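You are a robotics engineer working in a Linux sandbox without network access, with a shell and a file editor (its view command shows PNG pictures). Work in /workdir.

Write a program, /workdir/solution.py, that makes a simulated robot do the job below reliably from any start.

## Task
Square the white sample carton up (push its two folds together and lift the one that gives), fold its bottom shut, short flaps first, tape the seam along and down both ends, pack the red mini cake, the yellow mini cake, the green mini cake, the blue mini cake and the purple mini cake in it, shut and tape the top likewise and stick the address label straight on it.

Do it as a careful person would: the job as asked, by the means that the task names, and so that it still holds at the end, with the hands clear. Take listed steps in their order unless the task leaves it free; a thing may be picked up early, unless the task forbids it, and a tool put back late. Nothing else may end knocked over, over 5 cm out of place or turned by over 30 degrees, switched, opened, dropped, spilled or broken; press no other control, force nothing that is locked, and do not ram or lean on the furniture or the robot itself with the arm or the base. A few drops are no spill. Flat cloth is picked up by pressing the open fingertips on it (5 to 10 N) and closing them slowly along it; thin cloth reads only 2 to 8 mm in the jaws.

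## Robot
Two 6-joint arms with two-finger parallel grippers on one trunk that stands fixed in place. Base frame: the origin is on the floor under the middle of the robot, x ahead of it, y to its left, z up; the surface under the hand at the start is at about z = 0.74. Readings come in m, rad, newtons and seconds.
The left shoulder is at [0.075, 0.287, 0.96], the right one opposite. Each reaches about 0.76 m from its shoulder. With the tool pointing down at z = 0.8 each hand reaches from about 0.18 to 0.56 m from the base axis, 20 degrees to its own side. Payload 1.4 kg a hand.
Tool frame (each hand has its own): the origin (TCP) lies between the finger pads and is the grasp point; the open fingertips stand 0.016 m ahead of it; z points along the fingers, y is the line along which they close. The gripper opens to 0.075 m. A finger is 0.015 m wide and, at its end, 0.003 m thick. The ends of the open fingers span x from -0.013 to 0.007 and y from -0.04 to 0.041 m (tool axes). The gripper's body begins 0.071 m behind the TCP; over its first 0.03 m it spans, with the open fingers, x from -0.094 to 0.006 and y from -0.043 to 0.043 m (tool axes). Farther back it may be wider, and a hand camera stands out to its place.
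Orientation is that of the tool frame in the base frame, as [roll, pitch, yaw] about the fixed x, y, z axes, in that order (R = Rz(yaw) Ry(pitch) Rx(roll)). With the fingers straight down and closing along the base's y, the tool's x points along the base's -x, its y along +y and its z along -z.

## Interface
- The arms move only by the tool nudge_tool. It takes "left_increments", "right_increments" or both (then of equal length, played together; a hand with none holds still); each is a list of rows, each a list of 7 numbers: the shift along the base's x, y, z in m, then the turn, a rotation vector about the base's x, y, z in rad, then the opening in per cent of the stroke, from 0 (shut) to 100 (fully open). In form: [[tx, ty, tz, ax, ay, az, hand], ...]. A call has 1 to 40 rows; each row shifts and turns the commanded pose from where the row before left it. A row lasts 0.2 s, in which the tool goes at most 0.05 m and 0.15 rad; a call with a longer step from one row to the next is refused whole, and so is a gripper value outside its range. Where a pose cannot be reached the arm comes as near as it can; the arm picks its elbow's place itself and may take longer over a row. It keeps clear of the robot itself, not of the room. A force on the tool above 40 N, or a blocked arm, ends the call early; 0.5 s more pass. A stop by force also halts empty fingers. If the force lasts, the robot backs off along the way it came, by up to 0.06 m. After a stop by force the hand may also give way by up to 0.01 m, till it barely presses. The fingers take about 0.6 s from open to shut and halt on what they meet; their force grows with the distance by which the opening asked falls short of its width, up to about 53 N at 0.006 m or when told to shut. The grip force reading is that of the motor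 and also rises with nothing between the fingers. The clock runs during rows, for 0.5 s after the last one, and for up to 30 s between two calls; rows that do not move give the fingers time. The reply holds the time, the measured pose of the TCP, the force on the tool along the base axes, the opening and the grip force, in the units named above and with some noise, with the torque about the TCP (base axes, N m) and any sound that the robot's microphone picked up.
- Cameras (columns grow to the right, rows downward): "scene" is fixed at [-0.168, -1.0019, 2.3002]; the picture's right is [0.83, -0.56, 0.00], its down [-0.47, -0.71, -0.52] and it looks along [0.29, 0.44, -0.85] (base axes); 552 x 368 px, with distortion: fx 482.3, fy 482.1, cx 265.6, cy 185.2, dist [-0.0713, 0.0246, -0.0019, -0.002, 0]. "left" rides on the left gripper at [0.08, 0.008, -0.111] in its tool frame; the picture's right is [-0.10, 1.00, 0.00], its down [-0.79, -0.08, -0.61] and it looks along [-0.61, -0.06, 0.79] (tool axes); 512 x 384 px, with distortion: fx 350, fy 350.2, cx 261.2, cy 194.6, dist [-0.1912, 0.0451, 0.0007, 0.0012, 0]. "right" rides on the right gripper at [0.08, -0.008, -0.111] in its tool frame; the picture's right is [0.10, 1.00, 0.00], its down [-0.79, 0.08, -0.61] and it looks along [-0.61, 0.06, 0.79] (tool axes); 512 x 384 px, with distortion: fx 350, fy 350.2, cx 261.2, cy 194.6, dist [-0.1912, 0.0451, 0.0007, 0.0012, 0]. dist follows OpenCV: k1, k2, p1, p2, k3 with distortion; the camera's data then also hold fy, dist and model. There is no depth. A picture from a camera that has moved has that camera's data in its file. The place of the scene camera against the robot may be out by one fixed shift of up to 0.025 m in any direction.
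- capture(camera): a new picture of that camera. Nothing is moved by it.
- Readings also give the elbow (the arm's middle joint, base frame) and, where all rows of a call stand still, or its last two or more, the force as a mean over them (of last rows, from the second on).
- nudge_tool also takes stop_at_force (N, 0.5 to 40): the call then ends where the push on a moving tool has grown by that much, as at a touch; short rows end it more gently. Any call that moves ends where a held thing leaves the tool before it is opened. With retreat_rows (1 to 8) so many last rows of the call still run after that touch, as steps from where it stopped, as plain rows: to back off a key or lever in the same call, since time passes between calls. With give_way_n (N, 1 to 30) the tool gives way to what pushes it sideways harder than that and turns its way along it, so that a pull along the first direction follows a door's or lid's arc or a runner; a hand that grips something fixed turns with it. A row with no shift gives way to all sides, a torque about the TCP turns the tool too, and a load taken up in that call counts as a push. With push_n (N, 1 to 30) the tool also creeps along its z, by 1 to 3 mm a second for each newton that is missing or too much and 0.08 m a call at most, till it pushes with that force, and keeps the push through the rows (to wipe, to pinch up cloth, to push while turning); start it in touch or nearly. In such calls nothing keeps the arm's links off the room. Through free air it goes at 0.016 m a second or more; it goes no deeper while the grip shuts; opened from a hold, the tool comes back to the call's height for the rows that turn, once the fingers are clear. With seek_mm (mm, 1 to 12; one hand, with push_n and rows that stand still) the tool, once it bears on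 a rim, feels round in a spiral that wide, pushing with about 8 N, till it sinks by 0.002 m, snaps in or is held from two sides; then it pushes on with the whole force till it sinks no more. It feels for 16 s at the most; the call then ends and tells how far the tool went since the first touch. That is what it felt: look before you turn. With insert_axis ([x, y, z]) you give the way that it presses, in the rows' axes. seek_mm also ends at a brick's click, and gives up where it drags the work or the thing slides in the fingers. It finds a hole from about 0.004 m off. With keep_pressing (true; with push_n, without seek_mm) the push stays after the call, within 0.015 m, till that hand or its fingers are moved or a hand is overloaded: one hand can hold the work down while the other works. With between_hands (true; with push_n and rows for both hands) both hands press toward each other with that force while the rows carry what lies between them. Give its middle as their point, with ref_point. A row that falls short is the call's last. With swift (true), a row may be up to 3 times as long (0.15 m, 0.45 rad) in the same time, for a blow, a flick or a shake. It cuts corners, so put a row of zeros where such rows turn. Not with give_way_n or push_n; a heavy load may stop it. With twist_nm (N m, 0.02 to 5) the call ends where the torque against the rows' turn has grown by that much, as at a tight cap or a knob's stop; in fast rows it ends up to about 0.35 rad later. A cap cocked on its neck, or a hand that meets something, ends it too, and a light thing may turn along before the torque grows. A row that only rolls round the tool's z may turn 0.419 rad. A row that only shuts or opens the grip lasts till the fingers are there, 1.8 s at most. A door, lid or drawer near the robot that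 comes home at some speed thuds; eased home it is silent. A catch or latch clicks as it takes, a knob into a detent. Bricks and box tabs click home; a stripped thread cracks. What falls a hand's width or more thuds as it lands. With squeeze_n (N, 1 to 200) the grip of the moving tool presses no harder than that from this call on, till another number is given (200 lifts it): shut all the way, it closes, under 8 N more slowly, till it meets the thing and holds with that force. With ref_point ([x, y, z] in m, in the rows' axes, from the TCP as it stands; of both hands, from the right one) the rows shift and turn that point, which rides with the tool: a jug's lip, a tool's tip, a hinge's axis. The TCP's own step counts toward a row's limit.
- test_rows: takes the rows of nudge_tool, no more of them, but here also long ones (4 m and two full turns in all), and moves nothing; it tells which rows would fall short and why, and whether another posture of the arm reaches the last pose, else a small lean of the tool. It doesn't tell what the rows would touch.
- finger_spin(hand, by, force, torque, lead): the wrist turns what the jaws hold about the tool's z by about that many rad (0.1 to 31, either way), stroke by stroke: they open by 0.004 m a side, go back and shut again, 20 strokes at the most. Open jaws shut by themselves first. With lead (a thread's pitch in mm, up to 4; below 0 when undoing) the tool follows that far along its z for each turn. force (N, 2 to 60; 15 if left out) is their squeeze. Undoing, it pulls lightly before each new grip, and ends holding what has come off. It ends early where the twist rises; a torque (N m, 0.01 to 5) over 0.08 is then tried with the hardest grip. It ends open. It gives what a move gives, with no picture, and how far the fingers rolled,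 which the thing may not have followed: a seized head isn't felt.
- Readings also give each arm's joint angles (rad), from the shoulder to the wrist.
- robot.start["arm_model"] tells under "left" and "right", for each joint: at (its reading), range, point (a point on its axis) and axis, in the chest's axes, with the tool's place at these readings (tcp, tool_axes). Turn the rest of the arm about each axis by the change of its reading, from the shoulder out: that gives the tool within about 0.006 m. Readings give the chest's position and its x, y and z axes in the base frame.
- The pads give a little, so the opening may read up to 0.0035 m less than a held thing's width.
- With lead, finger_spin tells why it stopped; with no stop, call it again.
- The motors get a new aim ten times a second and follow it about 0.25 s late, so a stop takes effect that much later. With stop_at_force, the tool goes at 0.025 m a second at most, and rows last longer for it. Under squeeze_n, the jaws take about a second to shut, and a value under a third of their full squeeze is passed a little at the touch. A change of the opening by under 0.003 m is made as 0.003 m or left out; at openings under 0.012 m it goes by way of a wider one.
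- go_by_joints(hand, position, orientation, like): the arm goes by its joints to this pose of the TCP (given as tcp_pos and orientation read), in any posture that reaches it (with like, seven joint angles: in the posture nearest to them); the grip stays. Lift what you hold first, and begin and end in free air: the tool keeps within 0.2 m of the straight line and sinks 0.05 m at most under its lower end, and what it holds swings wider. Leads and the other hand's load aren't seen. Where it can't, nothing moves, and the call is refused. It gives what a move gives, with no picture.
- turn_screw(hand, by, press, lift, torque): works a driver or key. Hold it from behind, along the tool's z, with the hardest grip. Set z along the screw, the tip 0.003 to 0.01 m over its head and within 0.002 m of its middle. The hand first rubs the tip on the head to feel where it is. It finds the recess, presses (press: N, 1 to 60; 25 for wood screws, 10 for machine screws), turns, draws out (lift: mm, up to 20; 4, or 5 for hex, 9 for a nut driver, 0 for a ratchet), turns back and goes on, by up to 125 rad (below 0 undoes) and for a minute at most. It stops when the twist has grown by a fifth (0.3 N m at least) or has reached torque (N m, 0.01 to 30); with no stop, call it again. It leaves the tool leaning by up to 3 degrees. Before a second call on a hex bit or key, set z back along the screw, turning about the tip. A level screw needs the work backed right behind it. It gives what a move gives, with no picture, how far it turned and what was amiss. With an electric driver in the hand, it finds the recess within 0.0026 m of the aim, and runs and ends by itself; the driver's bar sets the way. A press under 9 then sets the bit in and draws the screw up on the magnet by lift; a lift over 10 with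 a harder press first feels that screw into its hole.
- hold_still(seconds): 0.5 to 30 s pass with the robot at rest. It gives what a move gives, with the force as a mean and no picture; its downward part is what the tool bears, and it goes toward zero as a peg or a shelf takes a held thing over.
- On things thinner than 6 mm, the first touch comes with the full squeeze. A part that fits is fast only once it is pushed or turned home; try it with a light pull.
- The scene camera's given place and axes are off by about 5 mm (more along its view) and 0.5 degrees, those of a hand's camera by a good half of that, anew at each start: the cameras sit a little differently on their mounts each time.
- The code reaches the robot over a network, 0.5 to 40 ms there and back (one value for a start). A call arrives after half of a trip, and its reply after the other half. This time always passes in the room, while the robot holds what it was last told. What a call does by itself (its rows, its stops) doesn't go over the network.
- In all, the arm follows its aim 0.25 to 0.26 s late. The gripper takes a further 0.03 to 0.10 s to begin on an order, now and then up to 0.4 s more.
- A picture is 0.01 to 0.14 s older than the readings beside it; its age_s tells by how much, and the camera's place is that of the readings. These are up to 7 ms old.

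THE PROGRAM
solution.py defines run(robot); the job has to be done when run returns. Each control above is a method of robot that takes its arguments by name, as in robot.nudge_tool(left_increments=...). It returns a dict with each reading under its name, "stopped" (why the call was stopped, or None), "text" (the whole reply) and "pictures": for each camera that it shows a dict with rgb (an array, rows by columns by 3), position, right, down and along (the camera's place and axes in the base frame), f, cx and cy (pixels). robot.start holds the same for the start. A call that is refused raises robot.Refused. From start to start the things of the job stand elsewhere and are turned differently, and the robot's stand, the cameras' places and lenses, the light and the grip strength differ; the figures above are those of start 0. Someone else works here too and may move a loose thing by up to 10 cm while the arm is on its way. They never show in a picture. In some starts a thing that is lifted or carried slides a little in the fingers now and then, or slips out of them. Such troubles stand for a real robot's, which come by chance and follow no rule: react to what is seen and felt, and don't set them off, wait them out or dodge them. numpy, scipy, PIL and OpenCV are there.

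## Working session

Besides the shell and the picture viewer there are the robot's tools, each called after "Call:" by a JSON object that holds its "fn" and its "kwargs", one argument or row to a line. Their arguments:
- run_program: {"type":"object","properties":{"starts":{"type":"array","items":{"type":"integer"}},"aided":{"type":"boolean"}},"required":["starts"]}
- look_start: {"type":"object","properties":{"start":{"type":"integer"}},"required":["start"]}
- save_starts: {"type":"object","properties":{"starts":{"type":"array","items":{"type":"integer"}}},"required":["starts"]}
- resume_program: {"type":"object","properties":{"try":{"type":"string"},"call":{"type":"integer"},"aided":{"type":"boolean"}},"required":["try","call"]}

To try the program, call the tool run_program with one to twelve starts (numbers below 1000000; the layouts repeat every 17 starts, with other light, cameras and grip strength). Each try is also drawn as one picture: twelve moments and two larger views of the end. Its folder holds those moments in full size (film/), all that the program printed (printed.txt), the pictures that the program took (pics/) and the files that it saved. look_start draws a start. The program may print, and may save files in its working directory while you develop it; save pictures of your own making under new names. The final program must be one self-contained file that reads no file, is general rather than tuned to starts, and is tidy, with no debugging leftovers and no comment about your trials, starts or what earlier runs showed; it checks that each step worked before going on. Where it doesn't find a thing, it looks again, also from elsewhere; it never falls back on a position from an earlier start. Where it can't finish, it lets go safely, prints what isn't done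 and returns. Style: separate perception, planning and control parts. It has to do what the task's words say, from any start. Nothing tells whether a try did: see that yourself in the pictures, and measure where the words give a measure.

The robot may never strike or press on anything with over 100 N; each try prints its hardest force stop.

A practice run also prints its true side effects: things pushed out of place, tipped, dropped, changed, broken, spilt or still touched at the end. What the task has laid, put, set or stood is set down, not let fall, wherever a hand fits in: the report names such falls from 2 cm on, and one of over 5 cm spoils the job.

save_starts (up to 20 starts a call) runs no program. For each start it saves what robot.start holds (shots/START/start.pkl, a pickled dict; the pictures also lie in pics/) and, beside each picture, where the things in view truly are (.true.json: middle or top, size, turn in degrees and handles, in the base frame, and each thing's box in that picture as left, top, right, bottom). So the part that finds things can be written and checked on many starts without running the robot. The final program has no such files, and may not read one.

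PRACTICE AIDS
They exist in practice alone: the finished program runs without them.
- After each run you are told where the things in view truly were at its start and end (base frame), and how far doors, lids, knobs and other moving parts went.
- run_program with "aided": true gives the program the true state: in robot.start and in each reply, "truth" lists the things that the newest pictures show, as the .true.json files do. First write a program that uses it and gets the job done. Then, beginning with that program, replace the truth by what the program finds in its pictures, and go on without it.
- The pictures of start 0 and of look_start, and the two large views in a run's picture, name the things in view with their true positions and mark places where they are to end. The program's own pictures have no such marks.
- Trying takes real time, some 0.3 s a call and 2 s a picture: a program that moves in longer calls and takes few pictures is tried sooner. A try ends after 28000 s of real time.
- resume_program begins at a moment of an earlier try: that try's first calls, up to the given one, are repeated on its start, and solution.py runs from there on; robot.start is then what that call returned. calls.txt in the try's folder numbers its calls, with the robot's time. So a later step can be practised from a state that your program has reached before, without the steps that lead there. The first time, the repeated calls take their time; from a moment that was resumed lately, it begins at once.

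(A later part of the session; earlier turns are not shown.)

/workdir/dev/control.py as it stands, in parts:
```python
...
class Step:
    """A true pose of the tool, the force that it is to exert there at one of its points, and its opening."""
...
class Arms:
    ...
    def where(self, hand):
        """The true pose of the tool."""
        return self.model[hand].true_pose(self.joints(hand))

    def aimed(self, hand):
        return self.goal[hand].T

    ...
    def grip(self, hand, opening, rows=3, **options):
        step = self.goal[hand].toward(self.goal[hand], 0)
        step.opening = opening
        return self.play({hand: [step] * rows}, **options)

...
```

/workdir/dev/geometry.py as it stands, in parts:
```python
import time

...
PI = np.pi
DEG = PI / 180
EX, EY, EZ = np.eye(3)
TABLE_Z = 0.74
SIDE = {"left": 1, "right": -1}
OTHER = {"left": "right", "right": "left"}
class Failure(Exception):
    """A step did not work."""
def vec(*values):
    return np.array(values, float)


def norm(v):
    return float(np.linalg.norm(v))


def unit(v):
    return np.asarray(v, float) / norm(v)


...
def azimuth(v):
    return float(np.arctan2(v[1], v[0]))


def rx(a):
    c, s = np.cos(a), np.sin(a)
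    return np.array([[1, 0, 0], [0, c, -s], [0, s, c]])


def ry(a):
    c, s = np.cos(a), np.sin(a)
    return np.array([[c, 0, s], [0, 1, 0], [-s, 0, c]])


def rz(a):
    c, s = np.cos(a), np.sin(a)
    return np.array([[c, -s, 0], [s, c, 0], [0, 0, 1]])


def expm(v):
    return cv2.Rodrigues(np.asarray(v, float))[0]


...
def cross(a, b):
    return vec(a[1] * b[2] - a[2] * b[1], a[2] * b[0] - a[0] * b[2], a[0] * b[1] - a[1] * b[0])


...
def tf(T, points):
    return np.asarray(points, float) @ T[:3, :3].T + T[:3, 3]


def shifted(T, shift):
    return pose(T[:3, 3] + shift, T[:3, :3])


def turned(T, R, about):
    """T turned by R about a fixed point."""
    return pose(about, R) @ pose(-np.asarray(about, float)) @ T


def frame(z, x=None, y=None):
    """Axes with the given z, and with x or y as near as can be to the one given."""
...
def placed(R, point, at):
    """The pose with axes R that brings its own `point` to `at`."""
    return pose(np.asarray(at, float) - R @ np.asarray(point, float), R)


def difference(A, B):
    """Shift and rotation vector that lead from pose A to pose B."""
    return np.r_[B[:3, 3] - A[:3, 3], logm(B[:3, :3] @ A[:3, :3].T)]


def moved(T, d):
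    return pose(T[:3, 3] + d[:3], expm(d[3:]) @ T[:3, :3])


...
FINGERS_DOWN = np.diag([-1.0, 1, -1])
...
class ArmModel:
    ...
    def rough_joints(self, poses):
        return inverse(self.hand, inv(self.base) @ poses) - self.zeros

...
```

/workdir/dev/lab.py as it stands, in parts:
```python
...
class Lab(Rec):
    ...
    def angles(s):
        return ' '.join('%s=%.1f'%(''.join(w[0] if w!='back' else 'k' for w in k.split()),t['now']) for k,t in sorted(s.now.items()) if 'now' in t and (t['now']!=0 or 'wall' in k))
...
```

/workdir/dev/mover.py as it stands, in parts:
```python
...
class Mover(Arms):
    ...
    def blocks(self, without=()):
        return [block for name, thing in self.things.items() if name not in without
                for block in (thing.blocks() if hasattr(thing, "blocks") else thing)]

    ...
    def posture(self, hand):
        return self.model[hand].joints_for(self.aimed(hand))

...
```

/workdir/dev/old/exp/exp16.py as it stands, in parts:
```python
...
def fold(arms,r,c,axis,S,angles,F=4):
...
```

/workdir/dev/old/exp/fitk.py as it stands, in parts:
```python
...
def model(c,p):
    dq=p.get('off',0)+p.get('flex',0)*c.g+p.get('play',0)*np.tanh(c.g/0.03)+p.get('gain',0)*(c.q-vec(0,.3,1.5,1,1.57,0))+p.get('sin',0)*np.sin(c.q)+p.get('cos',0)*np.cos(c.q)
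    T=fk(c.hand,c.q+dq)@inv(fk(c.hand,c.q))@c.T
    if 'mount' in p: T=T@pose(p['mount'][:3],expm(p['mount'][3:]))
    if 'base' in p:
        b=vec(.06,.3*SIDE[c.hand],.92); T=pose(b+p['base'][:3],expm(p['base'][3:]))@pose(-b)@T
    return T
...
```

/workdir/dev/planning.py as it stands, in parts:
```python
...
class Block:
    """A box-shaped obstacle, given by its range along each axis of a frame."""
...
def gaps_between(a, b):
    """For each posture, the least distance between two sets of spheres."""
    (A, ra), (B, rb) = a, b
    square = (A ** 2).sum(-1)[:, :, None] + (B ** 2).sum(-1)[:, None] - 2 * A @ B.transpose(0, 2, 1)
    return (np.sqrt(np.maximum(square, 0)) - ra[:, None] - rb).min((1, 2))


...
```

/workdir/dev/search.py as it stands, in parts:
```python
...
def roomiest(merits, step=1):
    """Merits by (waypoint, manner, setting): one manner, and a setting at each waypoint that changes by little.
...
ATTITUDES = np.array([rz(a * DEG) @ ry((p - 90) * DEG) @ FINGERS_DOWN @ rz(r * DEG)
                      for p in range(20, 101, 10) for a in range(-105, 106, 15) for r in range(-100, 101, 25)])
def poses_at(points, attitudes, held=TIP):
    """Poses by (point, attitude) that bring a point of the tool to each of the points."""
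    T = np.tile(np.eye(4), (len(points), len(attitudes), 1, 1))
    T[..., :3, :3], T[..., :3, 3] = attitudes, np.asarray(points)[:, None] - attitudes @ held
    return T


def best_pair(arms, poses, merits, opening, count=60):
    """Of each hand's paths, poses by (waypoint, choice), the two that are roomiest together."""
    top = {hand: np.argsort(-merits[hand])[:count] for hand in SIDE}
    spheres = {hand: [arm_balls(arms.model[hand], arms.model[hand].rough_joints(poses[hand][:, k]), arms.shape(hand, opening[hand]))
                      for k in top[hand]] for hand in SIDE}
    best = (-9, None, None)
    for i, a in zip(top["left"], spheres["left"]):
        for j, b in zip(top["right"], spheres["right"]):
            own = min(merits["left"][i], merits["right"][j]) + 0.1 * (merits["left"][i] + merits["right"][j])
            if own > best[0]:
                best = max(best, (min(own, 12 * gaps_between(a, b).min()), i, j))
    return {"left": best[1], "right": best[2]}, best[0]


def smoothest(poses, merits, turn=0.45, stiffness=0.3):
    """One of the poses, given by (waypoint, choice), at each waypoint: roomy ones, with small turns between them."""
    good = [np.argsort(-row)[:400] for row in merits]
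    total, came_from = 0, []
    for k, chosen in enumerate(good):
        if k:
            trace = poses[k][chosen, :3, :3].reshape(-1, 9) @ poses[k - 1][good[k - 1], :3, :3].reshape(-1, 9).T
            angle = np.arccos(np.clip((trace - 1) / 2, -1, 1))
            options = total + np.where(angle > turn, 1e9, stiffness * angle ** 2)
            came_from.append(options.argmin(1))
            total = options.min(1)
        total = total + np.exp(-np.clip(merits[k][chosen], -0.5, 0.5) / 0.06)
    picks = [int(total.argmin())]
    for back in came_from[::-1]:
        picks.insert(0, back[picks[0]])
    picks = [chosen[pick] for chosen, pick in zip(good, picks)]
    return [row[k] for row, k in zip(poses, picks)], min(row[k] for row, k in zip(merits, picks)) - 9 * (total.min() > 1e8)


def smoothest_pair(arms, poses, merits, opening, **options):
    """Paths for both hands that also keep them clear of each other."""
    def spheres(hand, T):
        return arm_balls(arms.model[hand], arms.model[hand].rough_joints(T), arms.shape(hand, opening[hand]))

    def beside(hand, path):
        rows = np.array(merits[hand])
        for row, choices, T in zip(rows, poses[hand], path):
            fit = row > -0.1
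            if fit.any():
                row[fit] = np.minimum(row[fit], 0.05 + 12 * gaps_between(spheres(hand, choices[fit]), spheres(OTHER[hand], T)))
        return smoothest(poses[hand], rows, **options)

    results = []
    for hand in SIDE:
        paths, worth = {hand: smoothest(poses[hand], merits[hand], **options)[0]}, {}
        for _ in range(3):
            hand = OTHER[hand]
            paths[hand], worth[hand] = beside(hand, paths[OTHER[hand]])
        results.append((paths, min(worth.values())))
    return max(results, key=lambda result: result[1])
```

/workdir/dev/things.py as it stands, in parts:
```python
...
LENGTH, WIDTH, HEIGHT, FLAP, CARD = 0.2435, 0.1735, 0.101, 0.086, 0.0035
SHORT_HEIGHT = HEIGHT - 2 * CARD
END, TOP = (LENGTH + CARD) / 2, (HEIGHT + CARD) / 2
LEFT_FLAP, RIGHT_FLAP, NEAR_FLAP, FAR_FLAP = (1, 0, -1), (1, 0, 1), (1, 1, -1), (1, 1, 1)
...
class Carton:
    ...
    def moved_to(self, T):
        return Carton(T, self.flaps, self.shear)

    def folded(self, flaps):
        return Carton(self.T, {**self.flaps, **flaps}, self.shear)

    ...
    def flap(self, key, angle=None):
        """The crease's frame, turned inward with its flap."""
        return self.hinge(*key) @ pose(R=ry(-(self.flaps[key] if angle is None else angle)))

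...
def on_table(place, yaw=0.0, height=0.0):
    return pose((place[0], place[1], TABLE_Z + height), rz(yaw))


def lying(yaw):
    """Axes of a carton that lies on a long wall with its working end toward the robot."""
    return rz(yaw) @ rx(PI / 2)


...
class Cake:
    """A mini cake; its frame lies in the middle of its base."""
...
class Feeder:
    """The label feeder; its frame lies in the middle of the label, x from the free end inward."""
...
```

```bash
cd /workdir/dev; cat >> search.py <<'EOF'


def cone(direction, tilts, around=12, rolls=12):
    """Attitudes whose z leans from a direction by the given angles (degrees)."""
    F = frame(direction, x=vec(0.1, 0.2, 0.3))
    return np.array([F @ rz(a) @ ry(tilt * DEG) @ rz(roll - a) for tilt in tilts
                     for a in np.arange(around if tilt else 1) * 2 * PI / around for roll in np.arange(rolls) * 2 * PI / rolls])


def between(A, B, part):
    return moved(A, difference(A, B) * part)


def along(path, knots):
    """The pose, as a function of a value, on a path whose poses belong to the knots."""
    def at(value):
        place = np.interp(value, knots, range(len(knots))) if knots[0] < knots[-1] else np.interp(-value, -np.array(knots), range(len(knots)))
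        k = min(int(place), len(knots) - 2)
        return between(path[k], path[k + 1], place - k)
    return at


def best(choices, merits, what, enough=0.3, liking=0.0):
    """The choice with the highest merit; among those with enough, the best liked."""
    k = int(np.argmax(np.minimum(merits, enough) + 0.01 * np.asarray(merits) + liking))
    require(merits[k], what)
    return choices[k]


def require(merit, what):
    if merit < -0.04:
        raise Failure("there is no room or reach to %s" % what)


def apart(arms, hand, poses, opening, spheres):
    """Merits of poses for keeping clear of the other arm in all of its given postures."""
    own = arms.spheres(hand, poses, opening)
    return 0.03 + 10 * np.min([gaps_between(own, (centres[None], spheres[1])) for centres in spheres[0]], 0)


def kept_apart(arms, hand, poses, merits, opening, spheres):
    merits, fit = np.array(merits), np.asarray(merits) > -0.1
    if fit.any():
        merits[fit] = np.minimum(merits[fit], apart(arms, hand, poses[fit], opening, spheres))
    return merits
EOF
python - <<'EOF'
s=open('search.py').read()
a=s.index("def best_pair"); b=s.index("def smoothest(")
s=s[:a]+'''def best_pair(arms, poses, merits, opening, count=40):
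    """Of each hand's paths, poses by (waypoint, choice), the two that are roomiest together, and their merit."""
    top = {hand: np.argsort(-merits[hand])[:count] for hand in SIDE}
    spheres = {hand: [arms.spheres(hand, poses[hand][:, k], opening) for k in top[hand]] for hand in SIDE}
    found = (-9, 0, 0)
    for i, a in zip(top["left"], spheres["left"]):
        for j, b in zip(top["right"], spheres["right"]):
            own = min(merits["left"][i], merits["right"][j]) + 0.05 * (merits["left"][i] + merits["right"][j])
            if own > found[0]:
                found = max(found, (min(own, 12 * gaps_between(a, b).min()), i, j))
    return {"left": poses["left"][:, found[1]], "right": poses["right"][:, found[2]]}, found[0]


'''+s[b:]
a=s.index("    def spheres(hand, T):"); b=s.index("    results = []")
s=s[:a]+'''    def beside(hand, path):
        return smoothest(poses[hand], [kept_apart(arms, hand, choices, row, opening, arms.spheres(OTHER[hand], [T], opening))
                                       for row, choices, T in zip(merits[hand], poses[hand], path)], **options)

'''+s[b:]
open('search.py','w').write(s)
EOF
cat > plans.py <<'EOF'
from mover import *


# =====================================================================================
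# Planning: the motions of each step
# =====================================================================================
STEEP = ATTITUDES[ATTITUDES[:, 2, 2] < -0.75]


def plan_view(arms, hand, target, direction, distance=0.42):
    """A pose from which the hand's camera looks at the target, as nearly as can be along the direction."""
    sight = unit(vec(-0.47, -0.046 * SIDE[hand], 0.88))
    options = []
    for reach in (distance, distance - 0.07):
        poses = poses_at([target], ATTITUDES, vec(0.08, 0, -0.111) + reach * sight)[0]
        options.append(poses[ATTITUDES @ sight @ unit(direction) > 0.6])
    poses = np.concatenate(options)
    merits = arms.merits(hand, poses, STROKE, alone=False, ends=0) - 0.1
    other, radii = arms.spheres(OTHER[hand], arms.aimed(OTHER[hand]))
    eyes = poses[:, :3, 3] + poses[:, :3, :3] @ vec(0.08, 0, -0.111)
    line = eyes[:, None] + np.linspace(0.1, 0.7, 7)[:, None] * (target - eyes)[:, None]
    hidden = np.clip(0.05 - gaps_between((line, np.zeros(7)), (other, radii)), 0, 0.1)
    swing = np.abs(arms.model[hand].rough_joints(poses) - arms.posture(hand)).max(1)
    liking = 0.4 * poses[:, :3, :3] @ sight @ unit(direction) - 0.025 * swing - 2 * hidden + 0.3 * np.linalg.norm(eyes - target, axis=1)
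    return best(poses, merits, "look", 0.2, np.where(merits > 0, liking, -9))


def plan_drag(arms, carton, goal, spots):
    """Closed fingertips on spots of the carton's upper side, and their paths as they take it to the goal."""
    cartons = [carton.moved_to(between(carton.T, goal, part)) for part in np.linspace(0, 1, 4)]
    poses = {hand: poses_at([c.at(*spot) for c in cartons], STEEP) for hand, spot in spots.items()}
    merits = {hand: [np.minimum(arms.merits(hand, row, 0, ("carton", "fixed"), c.blocks() + TRUNK, ends=4), -0.62 - STEEP[:, 2, 2])
                     for row, c in zip(poses[hand], cartons)] for hand in spots}
    if len(spots) == 2:
        return smoothest_pair(arms, poses, merits, 0)
    path, merit = smoothest(poses["right"], merits["right"])
    return {"right": path}, merit


def fold_tool(hand, carton, point, tilt):
    """The closed fingertips at a point beside the flat carton, the tool leaning away from it."""
    u = unit(carton.T[:3, 0] * vec(1, 1, 0))
    return placed(frame(SIDE[hand] * u * np.sin(tilt * DEG) - EZ * np.cos(tilt * DEG), x=cross(u, EZ)), TIP, point)


def plan_stand_up(arms, carton, place, yaw, foot):
    """The right hand's path as it holds the upper flap and rolls the lying carton onto its far end, which is `foot`
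    from the middle. Returns the pose that meets the flap, the path, its merit and the carton at the end."""
    corner, apex = vec(0, -(WIDTH + CARD) / 2, -foot), np.arctan2(foot + 0.05, 0.175)
    first, last = azimuth(carton.T[:3, 0]), tf(on_table(place, yaw), (0, corner[1], 0))
    start = tf(pose((*carton.T[:2, 3], TABLE_Z - corner[1]), lying(first)), corner)
    tips = np.r_[np.linspace(0, apex, 5), np.linspace(apex, PI / 2, 5)[1:]]
    cartons = [carton.moved_to(placed(lying(first + (yaw - first) * part) @ rx(-tip), corner, start + (last - start) * part))
               for tip, part in zip(tips, np.minimum(1, tips / apex))]
    slopes = np.arange(0, 125, 5) * DEG
    grips = np.array([pose((0, side, 0.065), frame(vec(0, np.sin(slant * DEG), -np.cos(slant * DEG)), y=flip * EX))
                      for side in (-0.04, 0, 0.04) for slant in range(-45, 46, 15) for flip in (1, -1)])
    merits = np.full((len(tips), len(grips), len(slopes)), -1.0)
    for row, c, tip in zip(merits, cartons, tips):
        lead = np.interp(tip, [0, apex, PI / 2], [0, 18 * DEG, -25 * DEG])
        fit = (slopes - tip > lead - 1e-6) & (slopes - tip < (31 if tip == 0 else 46) * DEG)
        flaps = np.array([c.flap(FAR_FLAP, tip - slope) for slope in slopes[fit]])
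        row[:, fit] = arms.merits("right", flaps[None] @ grips[:, None], 0.02, ("carton",), c.blocks((FAR_FLAP,)), ends=6)
    k, chosen, merit = roomiest(merits, 6)
    path = [c.flap(FAR_FLAP, tip - slopes[j]) @ grips[k] for c, tip, j in zip(cartons, tips, chosen)]
    return pose((carton.flap(FAR_FLAP) @ grips[k])[:3, 3], path[0][:3, :3]), path, merit, cartons[-1]


def plan_lay_down(arms, carton, ahead=0.08):
    """Both hands' paths as they hold the upside-down carton by its end walls and lay it on its far wall."""
    axis, R = vec(0, -0.065, -0.028), carton.T[:3, :3]
    way = [(carton.at(*axis) + rise * EZ + part * ahead * R[:, 1], tip * DEG)
           for rise, part, tip in ((0, 0, 0), (0.045, 0.25, 20), (0.09, 0.4, 55), (0.092, 0.4, 75), (0.05, 1, 90))]
    cartons = [carton.moved_to(placed(R @ rx(-tip), axis, point)) for point, tip in way]
    poses, merits = {}, {}
    for hand, side in SIDE.items():
        attitudes = cone(side * R[:, 0], (15, 25, 33))
        poses[hand] = np.array([poses_at([point - side * END * R[:, 0]], attitudes @ rz(-side * tip))[0] for point, tip in way])
        merits[hand] = np.min([arms.merits(hand, row, 0, ("carton",), c.blocks(), ends=4) for row, c in zip(poses[hand], cartons)], 0)
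        merits[hand] = np.minimum(merits[hand], attitudes[:, :, 2] @ R[:, 0] * side - 0.6)
    return (*best_pair(arms, poses, merits, 0), cartons[-1])


class Fold:
    """A closed fingertip that turns a flap through some angles (degrees), at a distance from its crease and to a side."""

    def __init__(self, carton, key, angles, distance=0.062, side=0.0, face=1):
        self.carton, self.key, self.angles, self.face = carton, key, angles, face
        self.spot, self.path = vec(face * (CARD / 2 + 0.003), side, distance), None

    def point(self, angle):
        return tf(self.carton.flap(self.key, angle * DEG), self.spot)

    def inward(self, angle):
        return -self.face * self.carton.flap(self.key, angle * DEG)[:3, 0]

    def choices(self, arms, hand, facing, alone=True, also=()):
        """Poses by (angle, attitude) and their merits; the tool has to face the flap that well at the last angle."""
        poses = poses_at([self.point(angle) for angle in self.angles], ATTITUDES)
        merits = [arms.merits(hand, row, 0, ("carton",), self.carton.folded({key: angle * DEG for key in (self.key, *also)}).blocks(), alone)
                  for row, angle in zip(poses, self.angles)]
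        merits[-1] = np.minimum(merits[-1], ATTITUDES[:, :, 2] @ self.inward(self.angles[-1]) - facing)
        return poses, merits

    def pose(self, angle):
        return placed(along(self.path, self.angles)(angle)[:3, :3], TIP, self.point(angle))

    def steps(self, first, last, force=0.0):
        return [Step(self.pose(angle), force * self.inward(angle)) for angle in np.linspace(first, last, 5)]


def plan_spread(arms, carton, angle):
    """A fingertip inside each long flap; they bend them outward together."""
    options = []
    for side, keys in itertools.product((-0.04, 0.0), ((FAR_FLAP, NEAR_FLAP), (NEAR_FLAP, FAR_FLAP))):
        folds = {hand: Fold(carton, key, (25, 0, angle / 2, angle), 0.064, -side * key[2], -1) for hand, key in zip(SIDE, keys)}
        choices = {hand: fold.choices(arms, hand, -0.1) for hand, fold in folds.items()}
        for hand, (_, merits) in choices.items():
            merits[0] = arms.merits(hand, choices[hand][0][0], 0, ("carton",), carton.blocks())
        paths, merit = smoothest_pair(arms, *({hand: choices[hand][k] for hand in SIDE} for k in (0, 1)), 0, turn=0.3)
        for hand in SIDE:
            folds[hand].path = paths[hand]
        options.append((folds, merit))
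        if merit > 0.15:
            break
    return best(*zip(*options), "spread the long flaps")


def plan_squeeze(arms, carton, angles):
    """Steps of the open right hand, by angle: one finger folds the right flap in, then both squeeze it toward its wall."""
    hinge = carton.hinge(*RIGHT_FLAP)
    tips = [tf(pose(R=ry(-angle * DEG)), (CARD / 2 + 0.003, 0, 0.058)) for angle in angles]
    widths = [max(0.056 * (angle < 90), 0.011 - 0.005 * (angle > 140) - tip[0]) for tip, angle in zip(tips, angles)]
    manners = list(itertools.product(np.arange(-0.03, 0.031, 0.015), np.arange(-20, 31, 10) * DEG, (1, -1)))
    poses = np.array([[hinge @ placed(frame(vec(0, np.sin(lean), -np.cos(lean)), y=flip * EX), TIP, tip + vec(width / 2 + 0.0015, side, 0))
                       for side, lean, flip in manners] for tip, width in zip(tips, widths)])
    touched = [carton.flap(key) for key in (NEAR_FLAP, FAR_FLAP)]
    touched = [Block(T, (-CARD / 2, CARD / 2), (-LENGTH / 2, LENGTH / 2), (0, FLAP)) for T in touched]
    merits = np.min([arms.merits("right", row, width, ("carton",), touched) for row, width in zip(poses, widths)], 0)
    k = best(range(len(manners)), merits, "fold the right flap", 0.25, [-0.05 * abs(lean) - 0.5 * abs(side) for side, lean, _ in manners])
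    return {angle: Step(row[k], opening=width) for angle, row, width in zip(angles, poses, widths)}


def plan_roll(arms, stages):
    """The left hand's grip on the left end of a long flap, for stages (carton, flap). Returns it in the flap's frame."""
    carton, key = stages[0]
    grips = np.array([pose((0, key[2] * (LENGTH / 2 - 0.02), distance), frame(vec(0, -key[2] * np.cos(slant), -np.sin(slant)), y=flip * EX))
                      for slant in np.arange(-10, 55, 5) * DEG for distance in (0.05, 0.06) for flip in (1, -1)])
    merits = [arms.merits("left", c.flap(key) @ grips, 0.004, ("carton",), c.blocks((key,))) for c, _ in stages]
    merits += [arms.merits("left", c.flap(key) @ grips @ pose((0, 0, -0.05)), 0.03, ("carton",), c.blocks((key,))) for c in (carton, stages[-1][0])]
    return best(grips, np.min(merits, 0), "take a long flap", 0.25, 0.002 * np.sum(merits, 0))


def plan_press(arms, hand, carton, spots, opening=0.0, beside=None, what="press on the carton", alone=True):
    """Fingertips that press on the shut carton at one of the spots; open ones stand astride the seam."""
    u, v, up = carton.T[:3, :3].T
    attitudes = ATTITUDES[ATTITUDES[:, 2, 2] < -0.55]
    if opening:
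        attitudes = np.array([frame(u * np.sin(lean) - up * np.cos(lean), y=flip * v) for lean in np.arange(-30, 60, 5) * DEG for flip in (1, -1)])
    poses = poses_at([carton.at(x, y, TOP + 0.002) for x, y in spots], attitudes).reshape(-1, 4, 4)
    top = [Block(carton.T, (-END, END), (-WIDTH / 2, WIDTH / 2), (-TOP, TOP))]
    merits = np.minimum(*(arms.merits(hand, T, opening, ("carton",), top, alone, ends=4) for T in (poses, pose(0.05 * EZ) @ poses)))
    if beside is not None:
        merits = kept_apart(arms, hand, poses, merits, opening, beside)
    return best(poses, merits, what, 0.25, -0.03 * poses[:, 2, 2])


def gun_grip(slant, along_handle, flip):
    return pose((along_handle, 0.032, -0.007), frame(vec(np.sin(slant * DEG), 0, -np.cos(slant * DEG)), x=flip * EX))


TAPING_GRIP = gun_grip(12, -0.188, 1)
CARRYING_GRIPS = np.array([TAPING_GRIP] + [gun_grip(slant, along_handle, -1) for slant, along_handle in ((10, -0.215), (25, -0.2), (40, -0.195))])


def gun_merits(arms, gun, grips):
    poses = gun.T @ grips
    return np.minimum(*(arms.merits("right", T, 0.045, ("gun", "fixed"), gun.blocks()[:2] + TRUNK) for T in (poses, pose(0.06 * EZ) @ poses)))


def gun_upright(carton, x, z, raised):
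    """The gun with its roller at (x, z) on the seam's plane, rolling toward -x, the handle raised so many degrees from that way."""
    ahead = -unit(carton.T[:3, 0] * vec(1, 1, 0))
    return pose(carton.at(x, 0, z), frame(cross(EZ, ahead), x=-np.cos(raised * DEG) * ahead - np.sin(raised * DEG) * EZ))


def cake_grips(tilts, yaws):
    """Poses of the tool in a cake's frame: the fingers close level, and the tool tilts about that line."""
    return np.array([pose((0, 0, 0.029), rz(yaw * DEG) @ ry(tilt * DEG) @ FINGERS_DOWN) for tilt in tilts for yaw in yaws])


CAKE_OPENING, CAKE_TILTS, CAKE_YAWS = 0.075, (-50, -40, -30, -20, -10, 0, 10, 20), range(0, 360, 15)


def cake_merits(arms, hand, name, T):
    """Merits by (tilt, yaw) of the grips on a cake that stands at T."""
    poses = T @ cake_grips(CAKE_TILTS, CAKE_YAWS)
    table = np.minimum(*(arms.merits(hand, P, CAKE_OPENING, (name,), ends=0) * 1.5 for P in (pose(0.008 * EZ) @ poses, pose(0.06 * EZ) @ poses)))
    return table.reshape(len(CAKE_TILTS), -1)


def plan_packing(arms, name, carton, spot):
    """For each tilt of the grip, the right hand's roomiest way to set a cake down on a spot in the carton: poses and merits."""
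    base = carton.T @ pose((*spot, CARD / 2 - SHORT_HEIGHT / 2))
    leans = (0, -8, 8, -15, 15)
    grips = cake_grips(CAKE_TILTS, CAKE_YAWS)
    poses = np.array([[base @ turned(shifted(grip, Cake.RADIUS * abs(np.sin(lean * DEG)) * EZ), expm(cross(grip[:3, 1], EZ) * lean * DEG), (0, 0, 0.02))
                       for lean in leans] for grip in grips])
    walls = [block for key, block in zip(range(99), carton.blocks([key for key in carton.flaps if key[0] == -1]))]
    merits = np.min([arms.merits("right", pose(rise * EZ) @ poses, 0.066, ("carton", name), walls, ends=0) for rise in (0.004, 0.04, 0.09, 0.14, 0.2)], 0)
    merits = (np.minimum(merits, 0.25) - 0.003 * np.abs(leans)).reshape(len(CAKE_TILTS), -1)
    return poses.reshape(len(CAKE_TILTS), -1, 4, 4)[np.arange(len(merits)), merits.argmax(1)], merits.max(1)


LABEL_GRIPS = np.array([pose((0.001 - Feeder.LABEL[0] / 2, 0, 0), frame(rz(skew * DEG) @ ry(pitch * DEG) @ EX, y=flip * EZ))
                        for skew in (0, -15, 15, -30, 30) for pitch in (20, 30) for flip in (1, -1)])


def label_on(carton, back=0.0, height=0.0, pitch=0.0):
    """The frame of the label as it is brought onto the middle of the carton's top, held at its left end."""
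    half = Feeder.LABEL[0] / 2
    return carton.T @ pose((-half - 0.015 - back, 0, TOP + height), ry(pitch * DEG)) @ pose((half, 0, 0))
EOF
sed -i 's/^import time$/import itertools/' geometry.py; python -c "import plans"
```

```text
(no output)
```

```bash
cd /workdir; ls dev dev/old dev/old/exp; wc -l dev/*.py
```

```text
dev:
__pycache__
control.py
crop.py
dry.py
geometry.py
lab.py
lab2.py
layouts.py
mont.py
mover.py
old
planning.py
plans.py
rec.py
search.py
sl.sh
stub.py
survey.py
things.py
views.py

dev/old:
exp
exp1.py
exp2.py
mover.py
plotp.py
things.py

dev/old/exp:
ba.py
cam0.py
ctl0.py
exp10.py
exp11.py
exp12.py
exp13.py
exp14.py
exp15.py
exp16.py
exp17.py
exp18.py
exp19.py
exp20.py
exp21.py
exp22.py
exp23.py
exp24.py
exp25.py
exp26.py
exp3.py
exp4.py
exp5.py
exp6.py
exp7.py
exp8.py
exp9.py
fitk.py
gunlook.py
gunr.py
hold1.py
hold2.py
kin.py
mba.py
mosaic.py
ovl.py
pick_survey.py
sfm.py
stiff.py
stiff2.py
t2s.py
tumb0.py
tumb1.py
tumb2.py
tumb3.py
tumb4.py
  185 dev/control.py
    9 dev/crop.py
   34 dev/dry.py
  219 dev/geometry.py
   52 dev/lab.py
   46 dev/lab2.py
   28 dev/layouts.py
   14 dev/mont.py
   78 dev/mover.py
  128 dev/planning.py
  222 dev/plans.py
   24 dev/rec.py
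  124 dev/search.py
    7 dev/stub.py
   17 dev/survey.py
  135 dev/things.py
  212 dev/views.py
 1534 total
```

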